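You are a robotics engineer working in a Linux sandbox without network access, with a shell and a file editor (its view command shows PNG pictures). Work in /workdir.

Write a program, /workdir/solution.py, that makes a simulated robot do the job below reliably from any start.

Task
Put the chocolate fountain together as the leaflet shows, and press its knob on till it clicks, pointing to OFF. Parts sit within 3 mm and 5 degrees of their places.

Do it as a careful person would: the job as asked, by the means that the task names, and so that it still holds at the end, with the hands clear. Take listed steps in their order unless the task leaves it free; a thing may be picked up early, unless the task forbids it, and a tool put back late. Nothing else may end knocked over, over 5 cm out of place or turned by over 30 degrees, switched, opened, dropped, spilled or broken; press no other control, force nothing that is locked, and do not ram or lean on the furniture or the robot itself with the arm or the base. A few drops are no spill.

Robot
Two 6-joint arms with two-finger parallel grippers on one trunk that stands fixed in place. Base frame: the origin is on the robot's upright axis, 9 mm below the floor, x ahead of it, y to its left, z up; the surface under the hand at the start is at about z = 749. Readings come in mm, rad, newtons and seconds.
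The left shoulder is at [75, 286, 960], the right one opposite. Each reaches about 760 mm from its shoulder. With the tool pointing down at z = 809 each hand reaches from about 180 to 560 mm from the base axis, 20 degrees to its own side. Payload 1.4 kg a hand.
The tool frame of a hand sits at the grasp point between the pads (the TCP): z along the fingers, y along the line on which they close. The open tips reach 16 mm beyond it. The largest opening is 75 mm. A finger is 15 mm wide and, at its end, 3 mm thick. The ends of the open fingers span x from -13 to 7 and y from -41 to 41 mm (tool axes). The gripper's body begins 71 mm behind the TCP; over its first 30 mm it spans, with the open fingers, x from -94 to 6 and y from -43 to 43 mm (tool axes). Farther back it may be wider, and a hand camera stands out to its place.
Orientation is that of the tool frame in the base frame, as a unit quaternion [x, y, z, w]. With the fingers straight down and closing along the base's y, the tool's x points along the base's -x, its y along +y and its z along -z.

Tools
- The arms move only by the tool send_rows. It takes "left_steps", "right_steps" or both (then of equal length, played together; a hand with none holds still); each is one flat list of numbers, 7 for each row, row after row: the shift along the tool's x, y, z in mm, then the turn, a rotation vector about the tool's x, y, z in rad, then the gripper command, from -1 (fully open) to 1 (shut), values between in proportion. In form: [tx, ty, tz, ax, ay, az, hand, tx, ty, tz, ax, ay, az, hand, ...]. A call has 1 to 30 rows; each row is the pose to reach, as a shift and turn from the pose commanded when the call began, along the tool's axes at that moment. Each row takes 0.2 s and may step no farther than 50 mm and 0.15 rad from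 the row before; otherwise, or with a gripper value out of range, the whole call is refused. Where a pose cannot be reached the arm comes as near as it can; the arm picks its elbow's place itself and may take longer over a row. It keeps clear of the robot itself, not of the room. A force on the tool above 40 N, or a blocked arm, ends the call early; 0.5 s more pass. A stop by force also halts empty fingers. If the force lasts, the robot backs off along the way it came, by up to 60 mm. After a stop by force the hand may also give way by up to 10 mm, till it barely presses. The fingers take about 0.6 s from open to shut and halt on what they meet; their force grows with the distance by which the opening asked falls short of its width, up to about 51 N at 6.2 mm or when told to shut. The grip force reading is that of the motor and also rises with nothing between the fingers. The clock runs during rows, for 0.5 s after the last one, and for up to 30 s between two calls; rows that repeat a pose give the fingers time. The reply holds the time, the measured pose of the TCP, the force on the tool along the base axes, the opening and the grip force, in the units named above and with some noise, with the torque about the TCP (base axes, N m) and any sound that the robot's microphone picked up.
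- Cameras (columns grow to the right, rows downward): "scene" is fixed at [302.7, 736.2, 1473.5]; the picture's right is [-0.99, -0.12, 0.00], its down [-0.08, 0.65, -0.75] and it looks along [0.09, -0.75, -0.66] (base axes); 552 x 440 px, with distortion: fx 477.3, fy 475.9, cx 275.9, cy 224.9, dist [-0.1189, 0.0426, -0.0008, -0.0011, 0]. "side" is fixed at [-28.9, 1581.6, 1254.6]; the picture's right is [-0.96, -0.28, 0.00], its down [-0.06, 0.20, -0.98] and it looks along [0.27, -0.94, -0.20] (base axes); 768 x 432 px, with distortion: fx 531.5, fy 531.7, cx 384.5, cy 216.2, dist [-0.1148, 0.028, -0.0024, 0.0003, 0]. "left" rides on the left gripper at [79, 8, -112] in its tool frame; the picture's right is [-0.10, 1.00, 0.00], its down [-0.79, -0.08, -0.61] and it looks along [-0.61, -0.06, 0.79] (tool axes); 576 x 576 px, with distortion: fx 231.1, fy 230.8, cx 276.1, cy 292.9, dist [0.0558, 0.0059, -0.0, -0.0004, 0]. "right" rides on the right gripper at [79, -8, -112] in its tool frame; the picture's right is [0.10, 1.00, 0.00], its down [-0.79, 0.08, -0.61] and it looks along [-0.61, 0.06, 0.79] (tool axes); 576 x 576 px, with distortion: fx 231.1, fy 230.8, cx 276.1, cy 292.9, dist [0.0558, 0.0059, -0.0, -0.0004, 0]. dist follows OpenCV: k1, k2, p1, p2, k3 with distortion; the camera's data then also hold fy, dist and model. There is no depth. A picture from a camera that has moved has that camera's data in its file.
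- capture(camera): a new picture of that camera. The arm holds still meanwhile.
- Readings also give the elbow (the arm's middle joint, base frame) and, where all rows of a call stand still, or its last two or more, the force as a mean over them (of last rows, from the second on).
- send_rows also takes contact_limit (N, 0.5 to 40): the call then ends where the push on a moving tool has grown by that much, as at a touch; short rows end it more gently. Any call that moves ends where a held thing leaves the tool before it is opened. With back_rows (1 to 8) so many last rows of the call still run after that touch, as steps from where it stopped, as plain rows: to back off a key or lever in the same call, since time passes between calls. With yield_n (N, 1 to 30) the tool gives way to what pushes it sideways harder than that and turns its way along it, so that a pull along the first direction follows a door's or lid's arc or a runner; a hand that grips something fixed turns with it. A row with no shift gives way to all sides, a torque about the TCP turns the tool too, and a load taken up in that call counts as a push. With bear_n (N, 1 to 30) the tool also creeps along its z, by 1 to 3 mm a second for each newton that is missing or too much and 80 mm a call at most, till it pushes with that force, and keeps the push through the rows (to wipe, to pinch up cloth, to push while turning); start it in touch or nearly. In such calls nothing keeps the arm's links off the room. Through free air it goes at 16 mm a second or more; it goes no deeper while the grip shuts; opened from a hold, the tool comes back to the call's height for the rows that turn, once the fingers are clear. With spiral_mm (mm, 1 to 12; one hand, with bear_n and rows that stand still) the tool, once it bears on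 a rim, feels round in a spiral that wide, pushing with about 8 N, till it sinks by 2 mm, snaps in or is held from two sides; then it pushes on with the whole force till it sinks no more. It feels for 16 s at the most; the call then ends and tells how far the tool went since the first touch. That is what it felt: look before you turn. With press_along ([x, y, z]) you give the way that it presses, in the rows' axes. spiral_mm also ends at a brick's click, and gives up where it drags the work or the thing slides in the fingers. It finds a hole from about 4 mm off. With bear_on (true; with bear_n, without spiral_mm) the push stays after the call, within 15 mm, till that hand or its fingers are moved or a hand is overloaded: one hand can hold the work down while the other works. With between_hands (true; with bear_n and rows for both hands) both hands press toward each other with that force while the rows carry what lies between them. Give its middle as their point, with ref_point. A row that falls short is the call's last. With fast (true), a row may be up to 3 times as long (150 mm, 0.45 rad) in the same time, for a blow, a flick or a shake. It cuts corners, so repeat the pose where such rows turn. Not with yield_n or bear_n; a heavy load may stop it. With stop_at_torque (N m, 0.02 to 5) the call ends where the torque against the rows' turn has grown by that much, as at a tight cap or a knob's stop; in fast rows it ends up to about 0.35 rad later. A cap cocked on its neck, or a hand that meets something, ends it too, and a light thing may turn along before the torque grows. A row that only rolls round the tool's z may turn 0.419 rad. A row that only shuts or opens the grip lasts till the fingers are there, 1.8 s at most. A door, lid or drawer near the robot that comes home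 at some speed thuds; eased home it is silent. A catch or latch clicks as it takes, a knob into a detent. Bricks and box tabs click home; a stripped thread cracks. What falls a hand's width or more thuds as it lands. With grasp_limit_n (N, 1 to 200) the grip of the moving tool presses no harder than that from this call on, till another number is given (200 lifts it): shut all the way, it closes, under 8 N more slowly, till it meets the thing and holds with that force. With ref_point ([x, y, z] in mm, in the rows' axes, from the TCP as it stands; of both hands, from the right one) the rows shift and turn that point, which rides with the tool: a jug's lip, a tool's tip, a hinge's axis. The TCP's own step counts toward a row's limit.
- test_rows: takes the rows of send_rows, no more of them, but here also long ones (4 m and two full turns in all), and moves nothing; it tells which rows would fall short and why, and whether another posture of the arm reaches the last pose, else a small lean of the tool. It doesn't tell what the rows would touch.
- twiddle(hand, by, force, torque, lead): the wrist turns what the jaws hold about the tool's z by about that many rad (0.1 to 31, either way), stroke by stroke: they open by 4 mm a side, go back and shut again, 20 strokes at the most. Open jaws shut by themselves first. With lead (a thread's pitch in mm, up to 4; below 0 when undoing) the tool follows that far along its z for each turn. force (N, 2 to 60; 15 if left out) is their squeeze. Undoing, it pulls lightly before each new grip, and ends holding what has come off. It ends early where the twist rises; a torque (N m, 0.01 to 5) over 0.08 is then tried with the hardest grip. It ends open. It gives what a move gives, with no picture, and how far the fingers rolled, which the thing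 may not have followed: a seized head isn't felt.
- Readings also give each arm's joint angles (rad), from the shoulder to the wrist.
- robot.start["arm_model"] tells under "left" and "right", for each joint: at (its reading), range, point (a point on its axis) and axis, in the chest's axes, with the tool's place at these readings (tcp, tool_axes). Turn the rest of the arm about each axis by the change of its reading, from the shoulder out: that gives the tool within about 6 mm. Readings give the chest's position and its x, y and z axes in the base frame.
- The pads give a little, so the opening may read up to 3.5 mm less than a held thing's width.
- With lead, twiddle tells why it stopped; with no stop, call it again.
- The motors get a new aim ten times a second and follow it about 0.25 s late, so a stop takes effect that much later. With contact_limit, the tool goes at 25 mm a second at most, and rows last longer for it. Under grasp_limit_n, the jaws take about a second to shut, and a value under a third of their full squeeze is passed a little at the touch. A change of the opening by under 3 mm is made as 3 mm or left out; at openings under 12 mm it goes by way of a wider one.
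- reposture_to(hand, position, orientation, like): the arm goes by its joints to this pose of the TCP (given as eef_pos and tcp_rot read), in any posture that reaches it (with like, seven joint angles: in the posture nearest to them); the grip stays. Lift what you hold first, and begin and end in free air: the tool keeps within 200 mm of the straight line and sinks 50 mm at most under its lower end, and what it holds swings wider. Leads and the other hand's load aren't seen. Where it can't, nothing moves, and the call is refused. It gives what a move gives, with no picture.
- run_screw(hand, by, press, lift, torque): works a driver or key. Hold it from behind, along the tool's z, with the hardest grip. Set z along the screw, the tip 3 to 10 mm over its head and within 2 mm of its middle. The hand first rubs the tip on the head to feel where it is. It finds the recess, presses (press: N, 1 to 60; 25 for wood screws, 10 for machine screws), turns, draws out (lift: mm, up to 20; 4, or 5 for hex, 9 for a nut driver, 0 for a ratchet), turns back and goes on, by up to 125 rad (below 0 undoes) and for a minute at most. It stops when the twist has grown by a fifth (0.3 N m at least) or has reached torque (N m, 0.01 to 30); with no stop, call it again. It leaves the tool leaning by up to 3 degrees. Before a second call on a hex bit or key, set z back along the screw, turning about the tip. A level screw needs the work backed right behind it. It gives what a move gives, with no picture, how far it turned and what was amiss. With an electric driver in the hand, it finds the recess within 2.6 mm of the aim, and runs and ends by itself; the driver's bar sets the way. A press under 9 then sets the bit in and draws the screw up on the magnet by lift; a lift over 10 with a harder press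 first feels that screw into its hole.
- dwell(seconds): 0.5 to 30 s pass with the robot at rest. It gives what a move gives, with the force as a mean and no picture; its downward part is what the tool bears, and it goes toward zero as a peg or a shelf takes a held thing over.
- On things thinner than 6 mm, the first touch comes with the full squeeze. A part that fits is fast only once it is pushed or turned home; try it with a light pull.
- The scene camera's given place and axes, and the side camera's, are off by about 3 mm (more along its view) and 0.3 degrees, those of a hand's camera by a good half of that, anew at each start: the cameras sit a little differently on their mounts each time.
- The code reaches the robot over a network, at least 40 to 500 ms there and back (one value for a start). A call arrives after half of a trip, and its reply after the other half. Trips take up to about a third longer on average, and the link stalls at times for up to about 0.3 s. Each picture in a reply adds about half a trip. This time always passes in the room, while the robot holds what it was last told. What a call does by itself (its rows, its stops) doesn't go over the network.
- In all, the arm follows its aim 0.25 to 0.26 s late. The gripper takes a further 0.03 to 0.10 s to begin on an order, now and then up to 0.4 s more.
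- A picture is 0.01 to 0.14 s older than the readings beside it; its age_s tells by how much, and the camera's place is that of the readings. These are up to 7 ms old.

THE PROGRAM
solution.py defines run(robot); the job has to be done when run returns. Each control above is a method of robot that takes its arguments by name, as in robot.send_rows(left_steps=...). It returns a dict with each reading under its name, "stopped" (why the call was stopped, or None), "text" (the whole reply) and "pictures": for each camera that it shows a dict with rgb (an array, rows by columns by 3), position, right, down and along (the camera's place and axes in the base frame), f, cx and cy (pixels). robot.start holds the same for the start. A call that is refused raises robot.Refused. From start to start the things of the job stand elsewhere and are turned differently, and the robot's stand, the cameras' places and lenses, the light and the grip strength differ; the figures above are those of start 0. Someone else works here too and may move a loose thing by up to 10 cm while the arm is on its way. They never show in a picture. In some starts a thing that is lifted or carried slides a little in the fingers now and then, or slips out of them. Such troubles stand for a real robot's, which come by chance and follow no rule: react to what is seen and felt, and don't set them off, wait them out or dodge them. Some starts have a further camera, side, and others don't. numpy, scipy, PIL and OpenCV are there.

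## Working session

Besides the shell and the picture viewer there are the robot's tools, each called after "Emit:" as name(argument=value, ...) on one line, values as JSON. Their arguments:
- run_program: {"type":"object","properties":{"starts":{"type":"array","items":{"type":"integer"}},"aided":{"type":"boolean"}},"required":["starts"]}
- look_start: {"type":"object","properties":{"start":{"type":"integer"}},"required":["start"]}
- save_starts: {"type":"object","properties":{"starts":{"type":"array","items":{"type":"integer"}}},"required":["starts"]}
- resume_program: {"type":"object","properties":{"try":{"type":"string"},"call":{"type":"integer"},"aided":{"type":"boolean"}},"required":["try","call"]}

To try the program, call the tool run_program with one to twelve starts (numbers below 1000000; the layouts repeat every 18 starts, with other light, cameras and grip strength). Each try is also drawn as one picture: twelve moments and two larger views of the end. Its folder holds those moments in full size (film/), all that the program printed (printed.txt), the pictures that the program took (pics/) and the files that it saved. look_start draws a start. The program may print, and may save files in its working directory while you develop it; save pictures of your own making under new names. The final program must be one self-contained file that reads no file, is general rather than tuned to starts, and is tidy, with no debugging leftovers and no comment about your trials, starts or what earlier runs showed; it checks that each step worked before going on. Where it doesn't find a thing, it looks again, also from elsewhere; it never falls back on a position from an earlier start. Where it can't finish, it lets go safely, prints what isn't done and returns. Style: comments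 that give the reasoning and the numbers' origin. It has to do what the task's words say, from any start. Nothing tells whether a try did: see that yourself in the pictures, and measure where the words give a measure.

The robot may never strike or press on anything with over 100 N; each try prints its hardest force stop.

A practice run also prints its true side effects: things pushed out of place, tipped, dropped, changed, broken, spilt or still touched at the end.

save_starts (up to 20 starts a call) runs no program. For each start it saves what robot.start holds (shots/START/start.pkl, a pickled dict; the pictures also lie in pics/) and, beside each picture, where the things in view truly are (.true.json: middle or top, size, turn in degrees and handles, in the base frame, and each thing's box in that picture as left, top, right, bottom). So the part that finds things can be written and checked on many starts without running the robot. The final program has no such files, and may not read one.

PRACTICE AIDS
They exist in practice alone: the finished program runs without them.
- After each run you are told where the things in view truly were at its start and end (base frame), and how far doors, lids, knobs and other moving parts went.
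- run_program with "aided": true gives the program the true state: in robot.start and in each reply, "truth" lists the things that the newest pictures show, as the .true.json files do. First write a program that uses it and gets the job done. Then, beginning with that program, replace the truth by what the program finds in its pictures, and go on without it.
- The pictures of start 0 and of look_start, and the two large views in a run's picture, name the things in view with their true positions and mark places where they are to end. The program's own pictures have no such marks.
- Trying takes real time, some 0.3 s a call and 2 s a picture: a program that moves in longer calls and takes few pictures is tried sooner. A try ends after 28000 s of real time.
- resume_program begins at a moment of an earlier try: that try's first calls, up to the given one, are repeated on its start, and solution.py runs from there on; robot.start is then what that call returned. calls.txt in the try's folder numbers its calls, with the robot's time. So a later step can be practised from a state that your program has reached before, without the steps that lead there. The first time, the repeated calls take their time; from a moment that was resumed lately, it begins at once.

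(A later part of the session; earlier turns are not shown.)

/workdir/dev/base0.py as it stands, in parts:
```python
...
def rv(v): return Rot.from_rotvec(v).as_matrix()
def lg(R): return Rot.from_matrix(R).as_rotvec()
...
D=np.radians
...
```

```bash
cd /workdir; ls runs; grep -v '^$' runs/004*/printed.txt | cut -c1-200
```

```text
002_start5
003_start0
004_start0
right cmd [ 300. -420. 1010.] err [-1.1  1.   2.5] [-0.5 -0.2 -0.8] F [-5.3, 3.1, -4.3] gap 75.0 0.1 t 2.2 None []
left cmd [397.1 -74.9 934.8] err [-2.9  8.5  2.9] [0.8 0.4 1.2] F [-5.7, 6.8, -1.7] gap 75.0 0.1 t 5.2 None []
left cmd [374.  -49.2 919.7] err [ 2.3  3.2 -9.3] [1.1 1.6 0.6] F [4.4, -3.8, -1.5] gap 75.0 0.0 t 7.8 None []
left cmd [ 323.3    7.2 1002.1] err [ 4.5  1.1 -8.5] [ 0.5 -0.   0. ] F [1.6, -0.7, -2.3] gap 75.0 0.1 t 9.9 None []
left cmd [274.7 -59.8 925. ] err [ 1.1  0.9 -0.3] [ 0.  -0.7 -0.1] F [-4.0, 6.9, -2.9] gap 75.0 0.1 t 12.4 None []
left cmd [294.2 -92.4 843.4] err [-1.2  2.5  4.1] [ 0.7 -0.2  0.1] F [-4.3, 7.8, 0.9] gap 75.0 0.0 t 14.6 None []
left cmd [261.6  30.6 894.5] err [ 2.8 -4.6 -5. ] [ 0.3 -0.4 -0.8] F [4.6, -6.3, 0.6] gap 75.0 0.0 t 17.0 None []
left cmd [292.5 -10.8 802.4] err [-2.2  2.3  4.9] [ 0.6 -0.2 -0.3] F [-5.2, 5.8, 1.3] gap 75.0 0.0 t 19.2 None []
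left cmd [249.   47.4 827.5] err [-2.4  2.8 -8.2] [ 4.2  4.  -0.1] F [3.4, -2.9, 0.1] gap 75.0 0.1 t 21.4 None ["left hand out of reach, approached as far as the arm can: row 6 (row 6: the arm would m
left cmd [235.3  65.7 940.3] err [ 7.9 -7.5 -0. ] [ 1.5  0.5 -0.4] F [-3.7, 5.1, -1.9] gap 75.0 0.1 t 23.9 None []
left cmd [362.3 190.5 942.8] err [ 2.4 -6.6 -0.1] [ 1.6  1.2 -0.6] F [-6.7, 3.6, -2.7] gap 75.0 0.2 t 26.5 None []
left cmd [418.9 170.  852.2] err [-1.8 -7.1  0.8] [ 2.   2.3 -0.4] F [-7.6, 1.1, -1.1] gap 75.0 0.1 t 28.7 None []
left cmd [308.8 209.9 851.7] err [ 2.3 -4.5  2.3] [ 2.   2.7 -0. ] F [4.5, 1.3, 1.5] gap 75.0 0.2 t 31.5 None []
left cmd [439.  117.2 902.1] err [ 6.9 -6.   1.5] [1.5 0.4 1.3] F [-5.4, 3.4, -1.0] gap 75.0 0.0 t 34.1 None []
left cmd [530.   73.3 826.7] err [-4.5 -2.1 -9.6] [2.3 2.2 0.7] F [-7.7, 1.7, 1.5] gap 75.0 0.0 t 36.5 None []
left cmd [430.1 121.5 955. ] err [  7.5  -4.2 -14.5] [ 2.9  2.  -0.2] F [0.2, 0.4, -2.9] gap 75.0 0.1 t 39.1 None []
right cmd [ 268.2 -358.3  851.2] err [ 2.7 -1.   2.8] [ 0.1 -0.7  0.6] F [0.7, -0.8, 2.4] gap 75.0 0.0 t 41.8 None []
right cmd [ 307.1 -179.8  861.9] err [-1.6  0.3  1.1] [ 0.9 -0.3 -0.5] F [-5.3, -2.3, -0.6] gap 75.0 0.1 t 44.6 None []
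right cmd [195.1 -91.6 959.1] err [-1.6 -0.4 -6.1] [-0.3  1.2  0.2] F [1.4, -0.1, -2.5] gap 75.0 0.1 t 47.2 None []
right cmd [193.  -94.9 895.7] err [-2.   0.   0.5] [-0.4  1.   0.2] F [2.3, 3.1, 2.4] gap 75.0 0.2 t 49.5 None []
right cmd [ 243.3 -351.4  947.8] err [-39.6 220.6 -50.1] [ 10.6 -30.6  61.3] F [0.0, 1.1, -3.1] gap 75.0 0.0 t 50.9 None ["right hand out of reach, approached as far as the arm can: row 2 (row 2: the 
right cmd [ 386.  -397.8  924.6] err [-89.3 357.5  28. ] [ 10.3 -28.5  61.1] F [-4.7, -3.7, -2.2] gap 75.0 0.0 t 53.5 None []
right cmd [ 454.2 -418.3  834.2] err [-84.5 459.4  78.3] [ 11.1 -28.7  61.2] F [-3.1, -4.3, 2.8] gap 75.0 0.0 t 55.9 None []
right cmd [ 400. -420. 1100.] err [-126.3  315.6   16.7] [ 11.5 -29.8  59.7] F [-1.6, 2.6, -3.1] gap 75.0 0.0 t 59.2 None []
left cmd [ 420.  150. 1100.] err [ 10.6 -14.7  -3.9] [ 2.5  2.2 -0.7] F [4.1, -0.4, 3.6] gap 75.0 0.0 t 61.1 None []
right cmd [ 287.9  -14.5 1167.3] err [-327.5  -26.5  -75.1] [  8.9 -23.6  42.1] F [1.7, -0.2, 1.8] gap 75.0 0.0 t 64.2 None ["right hand out of reach, approached as far as the arm can: row 12 (row 12:
left cmd [ 420.  150. 1100.] err [ 10.1 -15.   -4.6] [ 2.6  2.2 -0.4] F [3.4, -0.4, 2.5] gap 0.0 33.7 t 67.0 None []
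clock: 68.7
left_eef_pos: [421.4, 204.8, 1103.2]
left_tcp_rot: [0.134, 0.857, -0.076, 0.492]
left_wrist_force: [2.7, -1.8, 4.4]
left_moment: [-0.01, 0.14, 0.12]
left_finger_gap: 0.0
left_finger_force: 34.0
left_joint angles: [0.234, -0.302, 0.0, 1.911, 0.492, 1.506, -0.04]
left_elbow: [3.0, 314.0, 1212.1]
right_eef_pos: [-39.2, -40.5, 1093.3]
right_tcp_rot: [0.7, -0.276, -0.46, -0.472]
right_wrist_force: [2.3, 0.6, 2.0]
right_moment: [-0.16, 0.01, 0.08]
right_finger_gap: 75.0
right_finger_force: 0.1
right_joint angles: [2.049, -0.986, 0.0, 2.56, 0.129, 1.653, -0.412]
right_elbow: [152.1, -478.1, 1105.7]
chest position: [-0.1, 0.0, 960.0]
chest axes: [[1.0, 0.0, 0.0], [0.0, 1.0, 0.0], [0.0, 0.0, 1.0]]
```

```bash
cd /workdir; grep -o '\["\(left\|right\) hand.*' runs/004*/printed.txt | cut -c1-400; cat > dev/sheet.py <<'E'
import pickle,cv2,numpy as np,sys
def pics(run):
    import glob
    L=pickle.load(open(glob.glob(f'/workdir/runs/{run}*/log.pkl')[0],'rb'))
    out=[];last=None
    for e in L:
        if e[0]=='go': last=e[4]
        if e[0]=='cap':
            p=dict(e[2]['pictures'][e[1]]);p['cam']=e[1];p['read']=last;p['truth']=e[2].get('truth');out.append(p)
    return out
def grid(ims,n,path='/workdir/tmp/a.png'):
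    h=max(i.shape[0] for i in ims);w=max(i.shape[1] for i in ims)
    ims=[cv2.copyMakeBorder(i,0,h-i.shape[0],0,w-i.shape[1],0) for i in ims]
    while len(ims)%n: ims.append(ims[0]*0)
    cv2.imwrite(path,np.vstack([np.hstack(ims[i:i+n]) for i in range(0,len(ims),n)]))
def up(p,k,sc=1,rows=400):
    im=p['rgb'][:,:,::-1]
    if p['cam'] in('left','right'): im=im[:rows][::-1,::-1]
    im=cv2.resize(im,None,fx=sc,fy=sc,interpolation=cv2.INTER_CUBIC if sc>1 else cv2.INTER_AREA)
    cv2.putText(im,str(k),(5,25),0,0.8,(0,0,255),2);return im
if __name__=='__main__':
    P=pics(sys.argv[1]);sc=float(sys.argv[2]);n=int(sys.argv[3])
    idx=[int(a) for a in sys.argv[4:]] or range(len(P))
    grid([up(P[k],k,sc) for k in idx],n)
E
python3 dev/sheet.py 004 0.6 5
```

```text
["left hand out of reach, approached as far as the arm can: row 6 (row 6: the arm would meet the robot's body; short by 5.0 mm and 0.052 rad)"]
["right hand out of reach, approached as far as the arm can: row 2 (row 2: the arm would meet the robot's body; short by 7.0 mm and 0.035 rad)"]
["right hand out of reach, approached as far as the arm can: row 12 (row 12: the arm would meet the robot's body; short by 23.0 mm and 0.07 rad)"]
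```

View /workdir/tmp/a.png

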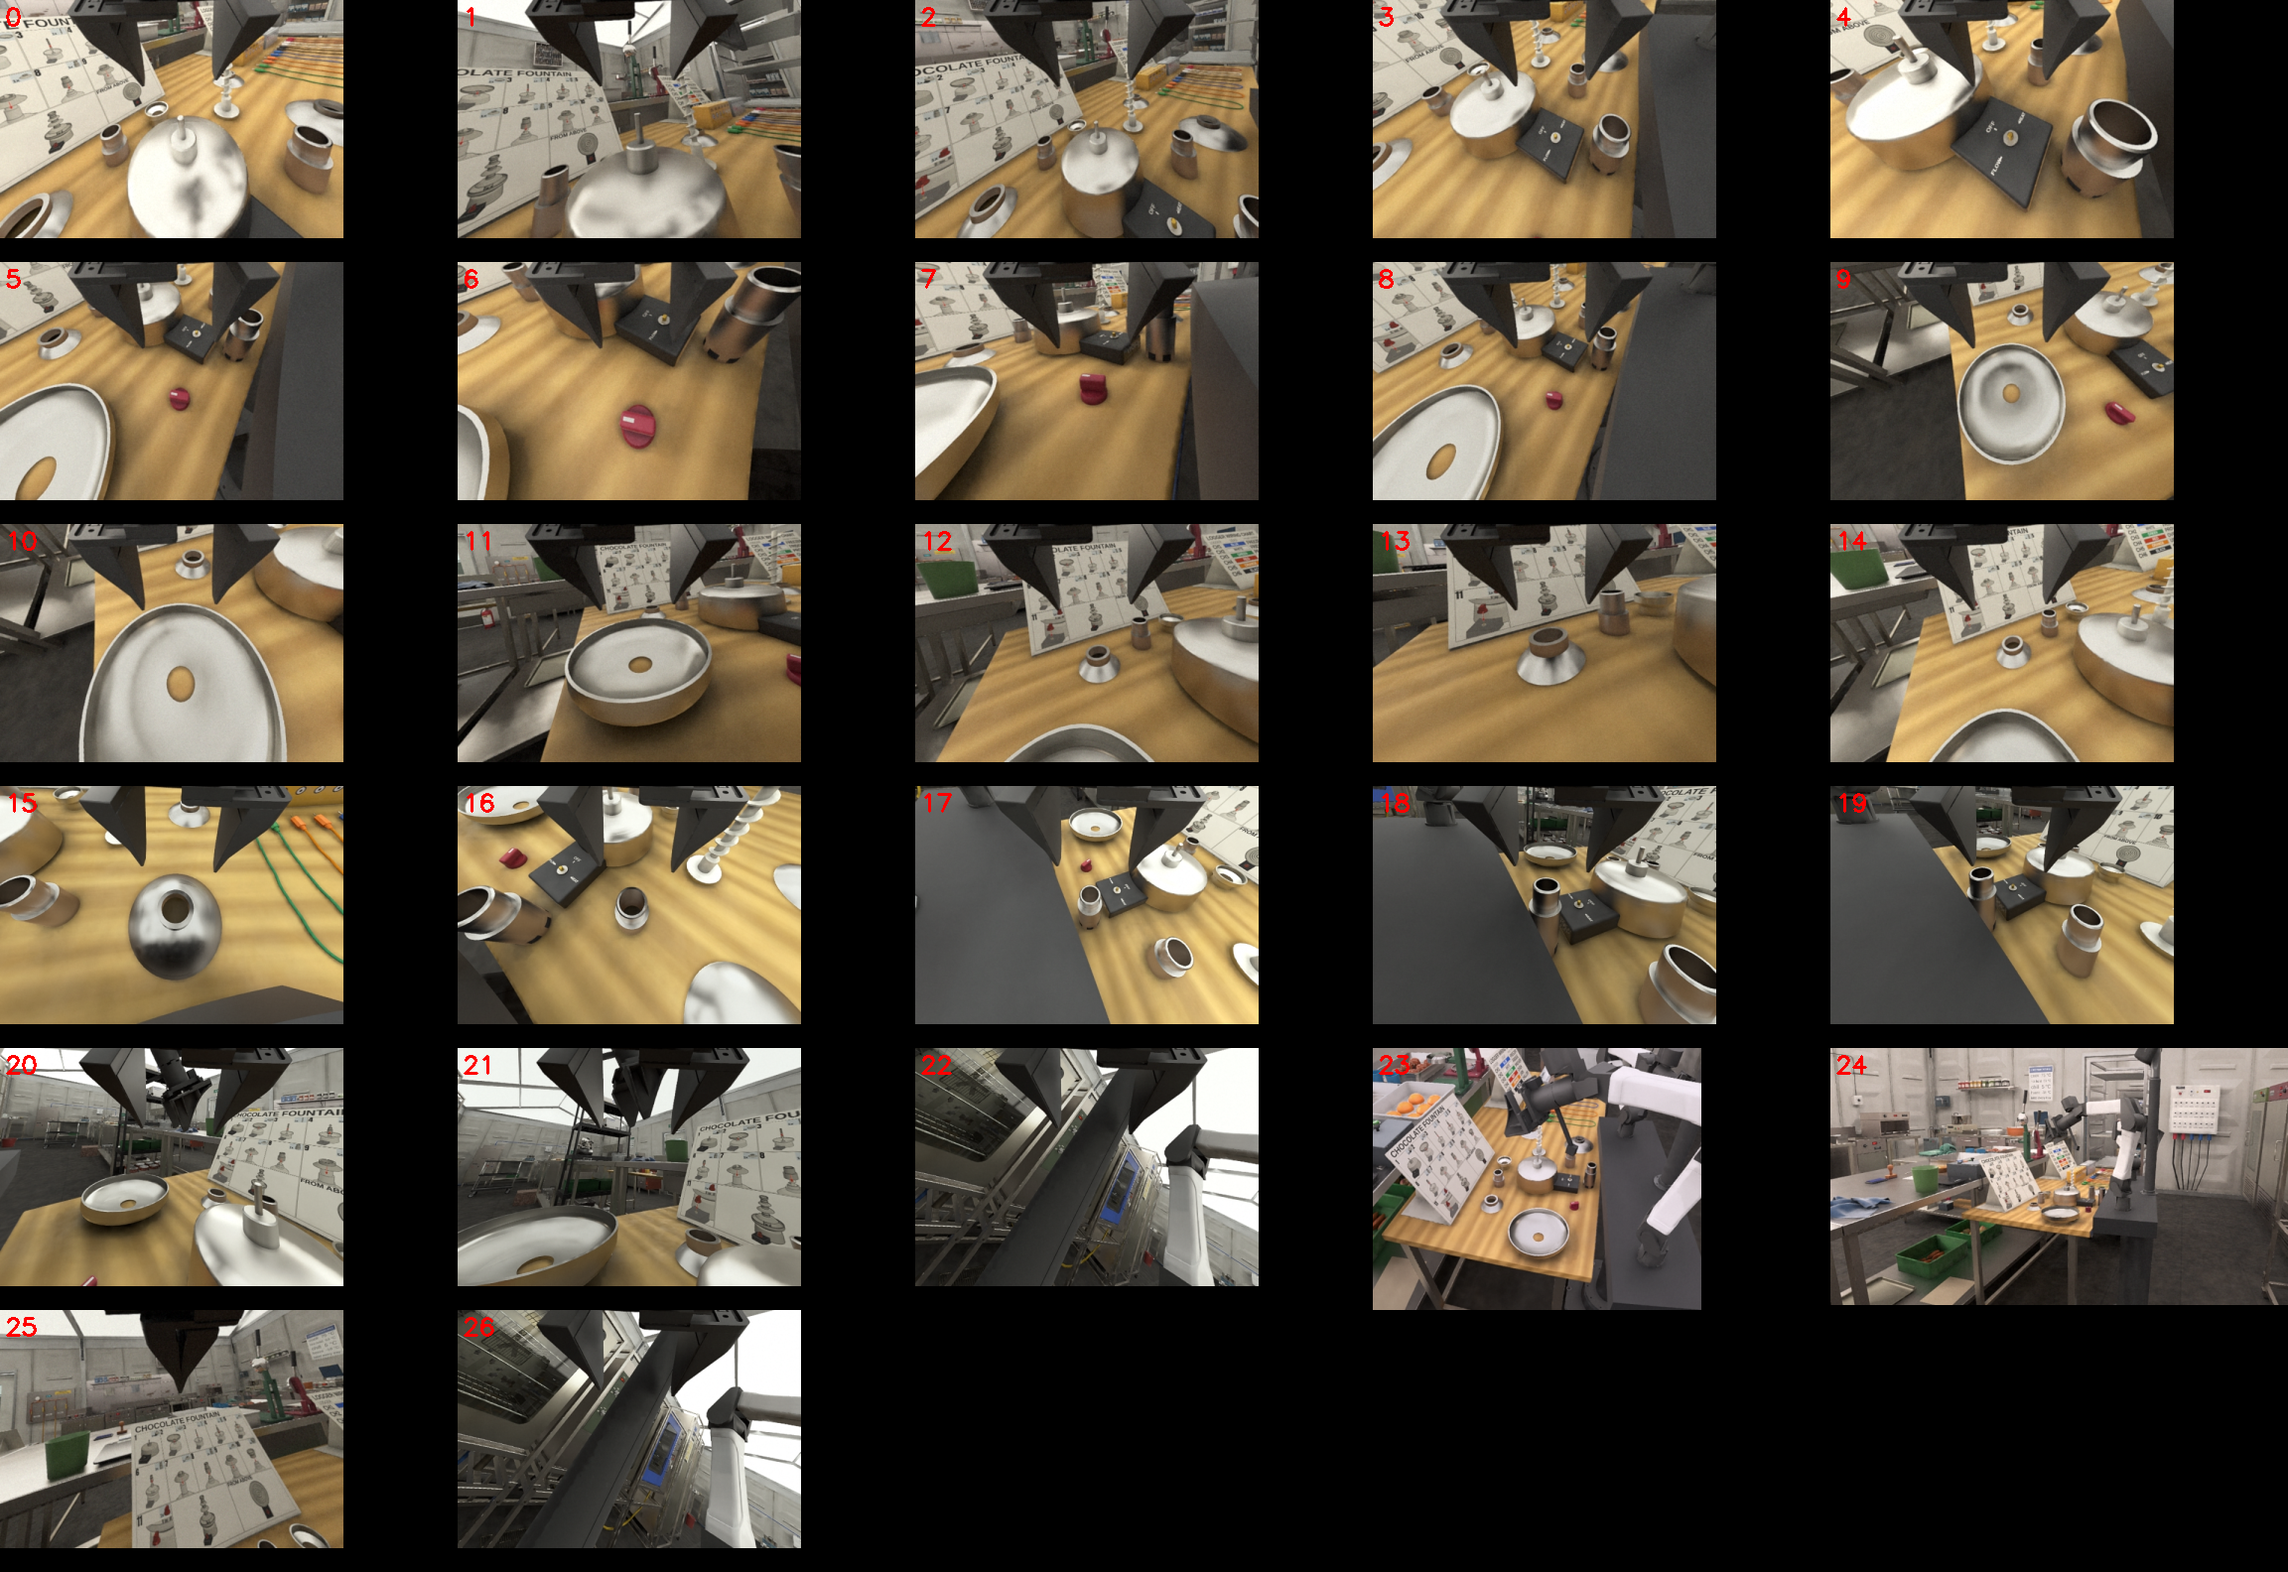

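```bash
cd /workdir; cat > dev/cam.py <<'E'
import numpy as np,cv2
from scipy.spatial.transform import Rotation as Rot
class Cam:
    def __init__(s,p):
        s.K=np.array([[p['f'],0,p['cx']],[0,p['fy'],p['cy']],[0,0,1]]);s.d=np.array(p['dist'],float)
        s.p=np.array(p['position'],float);s.R=Rot.from_matrix(np.stack([p['right'],p['down'],p['along']],1)).as_matrix();s.rgb=p['rgb']
    def proj(s,X):
        Y=(np.asarray(X,float)-s.p)@s.R;z=np.maximum(Y[...,2],1e-3);x=Y[...,0]/z;y=Y[...,1]/z;r=x*x+y*y;k1,k2,p1,p2,k3=s.d
        g=1+r*(k1+r*(k2+r*k3))
        return np.stack([(x*g+2*p1*x*y+p2*(r+2*x*x))*s.K[0,0]+s.K[0,2],(y*g+p1*(r+2*y*y)+2*p2*x*y)*s.K[1,1]+s.K[1,2]],-1)
    def ray(s,uv):
        x=cv2.undistortPoints(np.array(uv,float).reshape(-1,1,2),s.K,s.d)[:,0];return np.c_[x,np.ones(len(x))]@s.R.T
    def view(s,c,half,n=400,flat=False,gridmm=None):
        """picture resampled on the vertical plane through c that faces the camera (or on the level plane)"""
        c=np.array(c,float);d=c-s.p
        if flat==1: u=np.array([0,-1.,0]);v=np.array([-1.,0,0])
        elif flat==2: u=np.cross(d,[0,0,1]);u/=np.linalg.norm(u);v=np.cross(d,u);v/=np.linalg.norm(v)
        else: u=np.cross(d,[0,0,1]);u/=np.linalg.norm(u);v=np.array([0,0,-1.])
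        a=(np.arange(n)-(n-1)/2)*2*half/n
        uv=s.proj(c+a[None,:,None]*u+a[:,None,None]*v).astype(np.float32)
        return cv2.remap(np.ascontiguousarray(s.rgb[:,:,::-1]),uv[...,0],uv[...,1],cv2.INTER_CUBIC)
E
python3 - <<'E'
import sys;sys.path.insert(0,'/workdir/dev')
from sheet import *;from cam import *
P=pics('004')
ims=[Cam(P[k]).view(c,h,flat=2) for k,c,h in [(0,[399,-77,855],45),(1,[399,-77,855],45),(4,[279,-67,790],35),(18,[279,-67,790],35),(6,[253,42,760],30),(7,[253,42,760],30),(6,[202,-81,800],65),(13,[541,68,763],55),(15,[242,-351,775],50),(17,[540,-148,767],50),(16,[414,-263,790],60),(20,[399,-77,855],45)]]
grid(ims,4)
import pickle
ims=[]
for i,c,side in [(0,'side','left'),(2,'side','right'),(3,'side','right'),(11,'side','left'),(16,'side','left'),(17,'side','right'),(10,'side','right'),(8,'side','left')]:
    s=pickle.load(open(f'/workdir/shots/{i}/start.pkl','rb'))
    ims.append(Cam(s['pictures'][c]).view(np.array(s[side+'_eef_pos'])+[0,0,120],200))
grid(ims,4,'/workdir/tmp/b.png')
E
```

```text
(no output)
```

View /workdir/tmp/a.png

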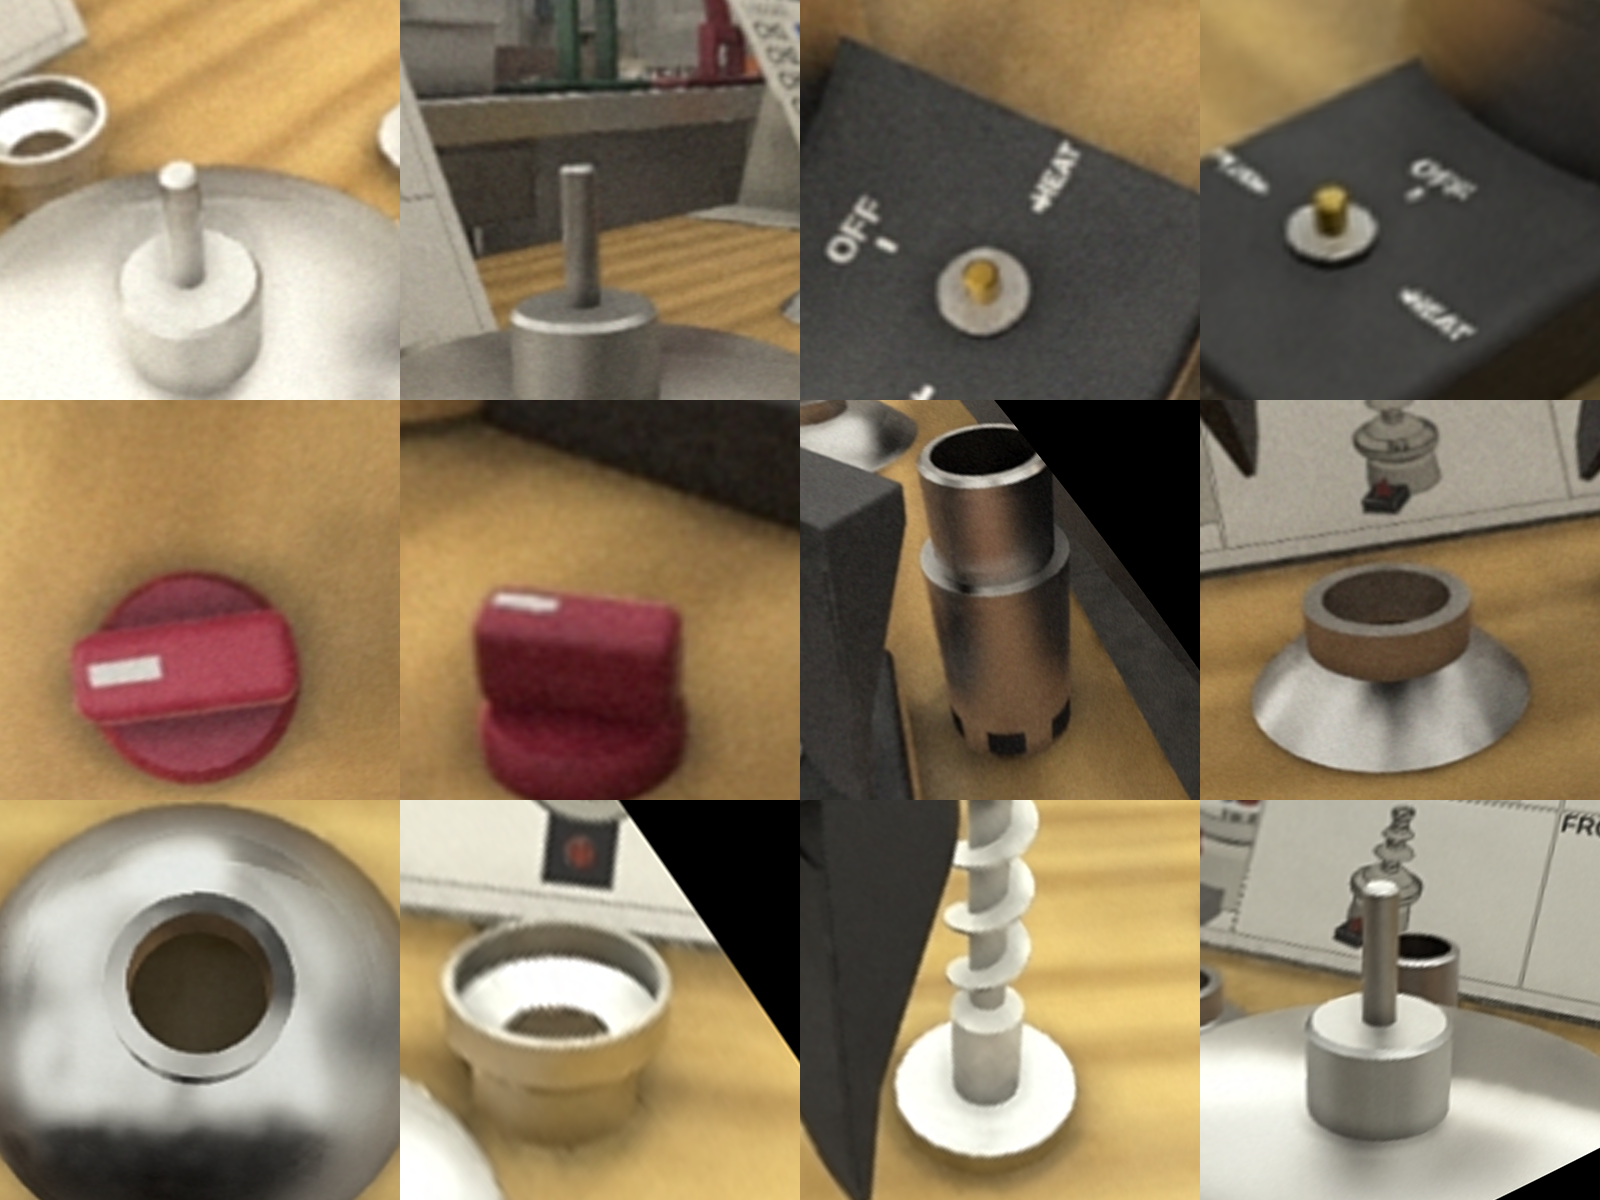

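View /workdir/tmp/b.png

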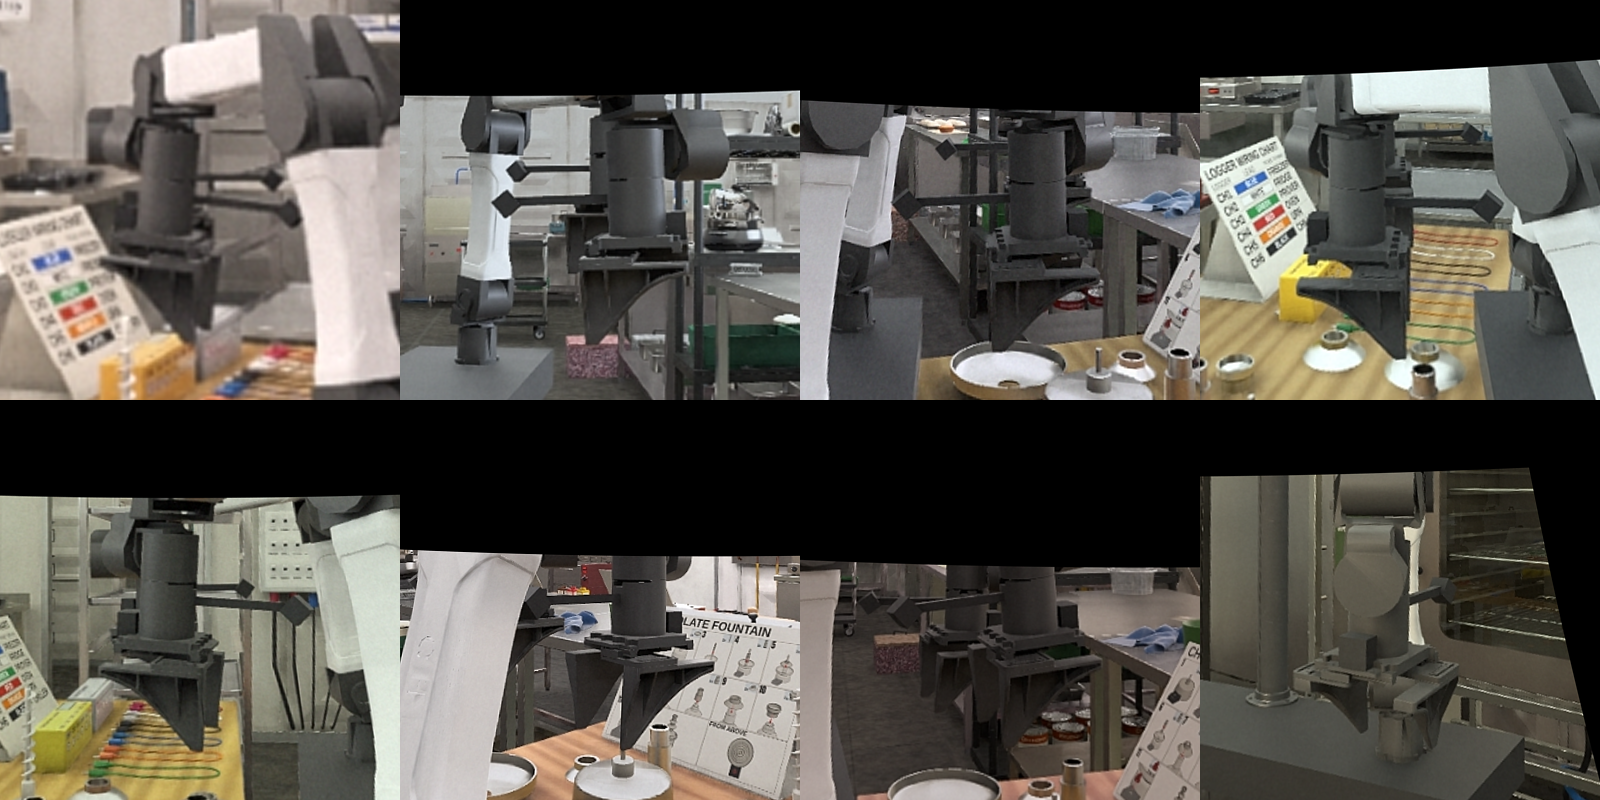

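```bash
cd /workdir; cat > dev/fit0.py <<'E'
import sys;sys.path.insert(0,'/workdir/dev')
from base0 import *;from cam import *;from sheet import *
from scipy.ndimage import map_coordinates
from scipy.optimize import least_squares
import json,glob
DIM=dict(bR=75,bH=80,oR=16,oH=99,pR=3.7,aRi=89,aHole=17,aF=3,aW=18,aRb=75,nR=17,nRi=14,sL=70,sM=46,sS=30,cR=22,cRi=17.5,cH=13,kRi=25,kR=22,kH=24,pegH=5)
def profiles(d):
    P={}
    # (r,z,use as edge)
    P['base']=[(d['bR'],0,0),(d['bR'],d['bH'],1),(d['oR'],d['bH'],1),(d['oR'],d['oH'],1),(d['pR'],d['oH'],0),(d['pR'],129,1),(0,129,0)]
    P['basin']=[(d['aHole'],0,1),(d['aRb'],0,0),(93,d['aW'],1),(93,40,1),(d['aRi'],40,1),(d['aRi'],d['aW']+1,0),(d['aRb']-1,d['aF'],0),(d['aHole'],d['aF'],1),(d['aHole'],0,0)]
    for n,h,s in [('tL',100,'sL'),('tM',76,'sM'),('tS',60,'sS')]:
        P[n]=[(21,0,0),(21,d[s],1),(d['nR'],d[s],1),(d['nR'],h,1),(d['nRi'],h,1),(d['nRi'],0,0)]
    for n,r,h in [('TL',66,36),('TM',53,32),('TS',40,28)]:
        P[n]=[(r,0,1),(d['cR'],h-d['cH'],1),(d['cR'],h,1),(d['cRi'],h,1),(d['cRi'],0,0)]
    P['cr']=[(d['kR'],0,0),(d['kR'],d['kH']-6,0),(28,d['kH'],1),(28,36,1),(d['kRi'],36,1),(d['kRi'],d['kH'],0),(0,d['kH'],0)]
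    P['peg']=[(30,0,0),(30,d['pegH'],1),(9,d['pegH'],0),(13,200,0)]
    return P
NAMES={'fountain base':'base','fountain basin':'basin','long column tube':'tL','medium column tube':'tM','short column tube':'tS','large fountain tier':'TL','medium fountain tier':'TM','small fountain tier':'TS','fountain crown':'cr','drying peg':'peg','fountain knob':'knob'}
def world(i):
    W={}
    for f in glob.glob(f'/workdir/shots/{i}/pics/*.true.json'):
        for t in json.load(open(f))['things']:
            if t['name'] in NAMES:
                c=np.array(t['centre']);c[2]=t['foot_top_z'][0]
                if t['name']=='fountain base':
                    e=np.array([-np.sin(D(t['yaw'])),np.cos(D(t['yaw'])),0]);c=c+40*e;W['panel']=c-120*e;W['yaw']=t['yaw']
                if t['name']=='fountain knob': W['kyaw']=t['yaw']
                W[NAMES[t['name']]]=c
    return W
def hidden(X,eye,prof):
    """X, eye in the part's frame"""
    d=eye-X;L=np.linalg.norm(d,axis=1);d=d/L[:,None];h=np.zeros(len(X),bool)
    for (r0,z0,_),(r1,z1,_) in zip(prof,prof[1:]):
        if abs(z1-z0)<1e-6:
            t=(z0-X[:,2])/np.where(abs(d[:,2])<1e-9,1e-9,d[:,2]);r=np.hypot(X[:,0]+t*d[:,0],X[:,1]+t*d[:,1])
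            h|=(t>0.3)&(t<L)&(r>min(r0,r1))&(r<max(r0,r1))
        else:
            k=(r1-r0)/(z1-z0);e=r0+k*(X[:,2]-z0);f=k*d[:,2]
            a=d[:,0]**2+d[:,1]**2-f*f;b=X[:,0]*d[:,0]+X[:,1]*d[:,1]-e*f;c=X[:,0]**2+X[:,1]**2-e*e
            q=b*b-a*c;s=np.sqrt(np.maximum(q,0));a=np.where(abs(a)<1e-9,1e-9,a)
            for t in((-b+s)/a,(-b-s)/a):
                z=X[:,2]+t*d[:,2];h|=(q>1e-3)&(t>0.3)&(t<L)&(z>=min(z0,z1))&(z<=max(z0,z1))
    return h
def samples(cam,W,P):
    """list of (name, vertex index, fraction to next, angle, is silhouette)"""
    out=[]
    for n,pr in P.items():
        e=cam.p-W[n];dist=np.linalg.norm(e);S=[]
        for i,(r,z,u) in enumerate(pr):
            if u:
                m=int(np.clip(2*np.pi*r*cam.K[0,0]/dist/4,8,70))
                S+=[(i,0,a,0) for a in np.arange(m)*2*np.pi/m]
            if i+1<len(pr) and pr[i+1][0]==r and pr[i+1][1]>z+8 and np.hypot(*e[:2])>r:
                m=int(np.clip((pr[i+1][1]-z)*cam.K[0,0]/dist/5*np.hypot(*e[:2])/dist,0,10))
                for sg in(-1,1): S+=[(i,(k+.5)/m,np.arctan2(e[1],e[0])+sg*np.arccos(r/np.hypot(*e[:2])),1) for k in range(m)]
        S=np.array(S);X=pts(S,pr)+W[n]
        Y=(X-cam.p)@cam.R;uv=cam.proj(X);H,Wd=cam.rgb.shape[:2]
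        ok=(Y[:,2]>0.45*np.linalg.norm(Y,axis=1))&(uv[:,0]>4)&(uv[:,1]>4)&(uv[:,0]<Wd-5)&(uv[:,1]<H-5)
        for m,q in P.items(): ok&=~hidden(X-W[m],cam.p-W[m],q)
        if cam.mask is not None: ok&=cam.mask[np.clip(uv[:,1],0,H-1).astype(int),np.clip(uv[:,0],0,Wd-1).astype(int)]==0
        if ok.sum()>3: out.append((n,S[ok]))
    return out
def pts(S,pr):
    pr=np.array(pr+pr[-1:],float);i=S[:,0].astype(int);v=pr[i]*(1-S[:,1:2])+pr[i+1]*S[:,1:2]
    return np.c_[v[:,0]*np.cos(S[:,2]),v[:,0]*np.sin(S[:,2]),v[:,1]]
def allpts(SS,W,P):
    X=np.vstack([pts(S,P[n])+W[n] for n,S in SS]);S=np.vstack([S for n,S in SS])
    T=np.where(S[:,3:4]>0,[0,0,1.],np.c_[-np.sin(S[:,2]),np.cos(S[:,2]),0*S[:,2]])
    return X,T
def normals(cam,X,T):
    uv=cam.proj(X);t=cam.proj(X+0.1*T)-uv;t/=np.linalg.norm(t,axis=1)[:,None]+1e-12
    return uv,np.c_[-t[:,1],t[:,0]]
def prep(p):
    c=Cam(p);c.name=p['cam'];c.p0=c.p.copy();c.R0=c.R.copy();c.pic=p
    c.im=cv2.GaussianBlur(np.sqrt(p['rgb'].astype(np.float32)/255),(0,0),0.6)
    c.mask=None
    if c.name in('left','right'):
        c.mask=np.zeros((576,576),np.uint8)
        poly={'left':[[(222,258),(222,400),(95,390)],[(328,250),(342,250),(470,370),(330,400)]],'right':[[(220,250),(208,250),(78,375),(215,400)]  ,[(328,260),(342,260),(450,380),(328,400)]]}[c.name]
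        for q in poly: cv2.fillPoly(c.mask,[np.array(q)],1)
        c.mask[362:]=1
    return c
def orient(c,sig):
    im=cv2.GaussianBlur(c.im,(0,0),0.7);gx=cv2.Sobel(im,-1,1,0)/8;gy=cv2.Sobel(im,-1,0,1)/8
    a=(gx*gx).sum(2);b=(gy*gy).sum(2);d=(gx*gy).sum(2);t=a+b+0.025**2
    return cv2.GaussianBlur(np.dstack([(a-b)/t,2*d/t]),(0,0),sig)
def coarse(c,W,P):
    X,T=allpts(samples(c,W,P),W,P);uv,n=normals(c,X,T);w=np.c_[n[:,0]**2-n[:,1]**2,2*n[:,0]*n[:,1]]
    rng=np.random.default_rng(0);piv=c.p0+c.R0@[0,0,137.]
    pop=rng.normal(size=(3000,6))*[.045,.045,.045,4,4,4]
    sel=rng.permutation(len(X))[:300];X=X[sel];w=w[sel]
    for it,sig in enumerate([4,3,2.5,2,1.5,1,0.7]):
        O=orient(c,sig);Rm=Rot.from_rotvec(pop[:,:3]).as_matrix()
        Y=np.einsum('kni,kij->knj',X[None]-piv-pop[:,None,3:],Rm)+piv
        u=c.proj(Y).astype(np.float32);s=(cv2.remap(O,u[...,0],u[...,1],cv2.INTER_LINEAR)*w).sum(2).mean(1)
        top=pop[np.argsort(-s)[:30]];pop=np.vstack([top,top[rng.integers(0,30,1000)]+rng.normal(size=(1000,6))*np.array([.015,.015,.015,2.5,2.5,2.5])*0.72**it])
    Rm=rv(top[0,:3]);c.R=Rm@c.R0;c.p=piv+Rm@(c.p0-piv)+top[0,3:];return s.max()
def measure(c,uv,n,rad):
    t=np.arange(-rad-1,rad+1.01,0.25);q=(uv[:,None]+t[None,:,None]*n[:,None]).astype(np.float32);tg=np.c_[n[:,1],-n[:,0]].astype(np.float32)[:,None]
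    v=sum(cv2.remap(c.im,(q+k*tg)[...,0],(q+k*tg)[...,1],cv2.INTER_CUBIC) for k in(-1,0,1))/3
    g=np.linalg.norm(v[:,4:]-v[:,:-4],axis=2);t=t[2:-2]
    pk=(g[:,1:-1]>=g[:,2:])&(g[:,1:-1]>g[:,:-2]);sc=np.where(pk,np.minimum(g[:,1:-1],0.08)*np.exp(-0.5*(t[1:-1]/(0.6*rad))**2),0)
    k=sc.argmax(1)+1;i=np.arange(len(k));a,b,d=g[i,k-1],g[i,k],g[i,k+1]
    off=t[k]+0.25*np.clip(0.5*(a-d)/(a-2*b+d-1e-9),-1,1);w=np.where(sc.max(1)>0,np.clip((b-0.015)/0.05,0,1),0)
    return uv+off[:,None]*n,w
def refine(c,W,P,rads=(3,2,1.5)):
    for rad in rads:
        SS=samples(c,W,P);X,T=allpts(SS,W,P);uv,n=normals(c,X,T);m,w=measure(c,uv,n,rad);p,R=c.p.copy(),c.R.copy()
        def f(x):
            c.p=p+x[3:];c.R=rv(x[:3]*0.01)@R;return ((c.proj(X)-m)*n).sum(1)*w
        s=least_squares(f,np.zeros(6),loss='cauchy',f_scale=0.5);r=f(s.x)
    c.obs=(SS,m,n,w);c.cov=np.linalg.inv(s.jac.T@s.jac+1e-9*np.eye(6));return np.median(abs(r[w>.5])),(w>.5).sum()
def draw(c,W,P,sc=2):
    im=cv2.resize(c.rgb[:,:,::-1],None,fx=sc,fy=sc,interpolation=cv2.INTER_CUBIC)
    X,T=allpts(samples(c,W,P),W,P)
    for u in c.proj(X): cv2.circle(im,tuple(np.round(((u+.5)*sc-.5)*8).astype(int)),8,(255,0,255),-1,cv2.LINE_AA,3)
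    return im[:int(380*sc)][::-1,::-1] if c.mask is not None else im
if __name__=='__main__':
    W=world(0);P=profiles(DIM);C=[prep(p) for p in pics('004')[:22]]
    for k,c in enumerate(C): print(k,coarse(c,W,P),refine(c,W,P),np.degrees(lg(c.R@c.R0.T)),c.p+c.R@[0,0,137]-c.p0-c.R0@[0,0,137])
    grid([draw(C[k],W,P,1.6) for k in(0,4,9,16)],2)
    pickle.dump([(c.p,c.R) for c in C],open('/workdir/tmp/poses004.pkl','wb'))
E
time python3 dev/fit0.py
```

```text
0 0.5017422555041745 (np.float64(0.4468713946514046), np.int64(330)) [-0.529 -4.167  0.734] [ -3.339 -10.008   5.944]
1 0.3638947858591936 (np.float64(0.486806411644875), np.int64(145)) [-0.919 -3.513  1.424] [-7.828 -3.986 14.186]
2 0.5220989310899702 (np.float64(0.46021623416385427), np.int64(344)) [-0.873 -4.021  0.883] [-4.031 -9.894  9.621]
3 0.5476934905014933 (np.float64(0.4283173113353349), np.int64(327)) [-1.208 -4.257 -0.141] [ -3.09  -14.117   0.842]
4 0.4983691282359422 (np.float64(0.4415491907498084), np.int64(247)) [-0.983 -4.396 -0.461] [ -5.086 -12.929  -0.164]
5 0.6405046318184092 (np.float64(0.4215012418470279), np.int64(234)) [-2.052 -4.568 -0.762] [ -2.892 -10.607  -1.504]
6 0.5454928454099273 (np.float64(0.44052231611472936), np.int64(116)) [-1.042 -4.448 -0.73 ] [ -3.018 -10.397  -2.072]
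7 0.5171232757073725 (np.float64(0.4516205878715818), np.int64(261)) [-1.331 -4.244  0.627] [-3.066 -6.31   8.146]
8 0.592279666089512 (np.float64(0.33505280035654295), np.int64(306)) [-1.397 -4.34  -0.285] [ -2.459 -11.907   1.999]
9 0.6874164062510755 (np.float64(0.45784835108428956), np.int64(276)) [-2.027 -3.364 -0.759] [5.58  5.256 0.064]
10 0.7511096432841736 (np.float64(0.3614810507285071), np.int64(220)) [-3.246 -2.045 -1.309] [ 4.783  2.801 -1.684]
11 0.5537132106084625 (np.float64(0.4203209364690618), np.int64(310)) [ 0.202 -4.459  0.899] [-2.617 -0.562 11.82 ]
12 0.5252411676389788 (np.float64(0.470507537854783), np.int64(237)) [ 0.216 -4.125  1.184] [-3.741 -2.326 12.394]
13 0.5580147259719725 (np.float64(0.41530364461117364), np.int64(274)) [ 0.369 -3.847  1.155] [-7.297 -3.482 12.034]
14 0.5616588126579001 (np.float64(0.4113598918791899), np.int64(278)) [ 0.569 -4.354  0.669] [-2.332 -4.414  9.297]
15 0.6805876583023904 (np.float64(0.2006008629452905), np.int64(236)) [-0.831  0.514 -0.201] [-1.54   1.016  0.034]
16 0.6212690703217516 (np.float64(0.24431011052551482), np.int64(231)) [-1.335 -0.56  -0.221] [ 0.694 -1.398  0.505]
17 0.5950637860002826 (np.float64(0.3956828906556218), np.int64(369)) [-1.36  -1.181 -0.363] [ 2.292 -3.589  0.125]
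18 0.5317839190476037 (np.float64(0.5084406506178472), np.int64(390)) [-1.383 -1.091 -0.915] [ 2.085 -4.259 -2.191]
19 0.5195503313420883 (np.float64(0.4157482883541309), np.int64(336)) [-1.367 -0.958 -0.565] [ 1.66  -3.943 -1.447]
20 0.5699057060594784 (np.float64(0.32846070450716647), np.int64(275)) [-1.484 -0.115 -0.942] [-0.4   -1.525 -2.507]
21 0.5590510442725869 (np.float64(0.4273492242383816), np.int64(148)) [-1.331  0.288 -0.508] [ 1.72  -3.213 -3.845]
real	0m11.097s
user	0m10.712s
sys	0m0.732s
```

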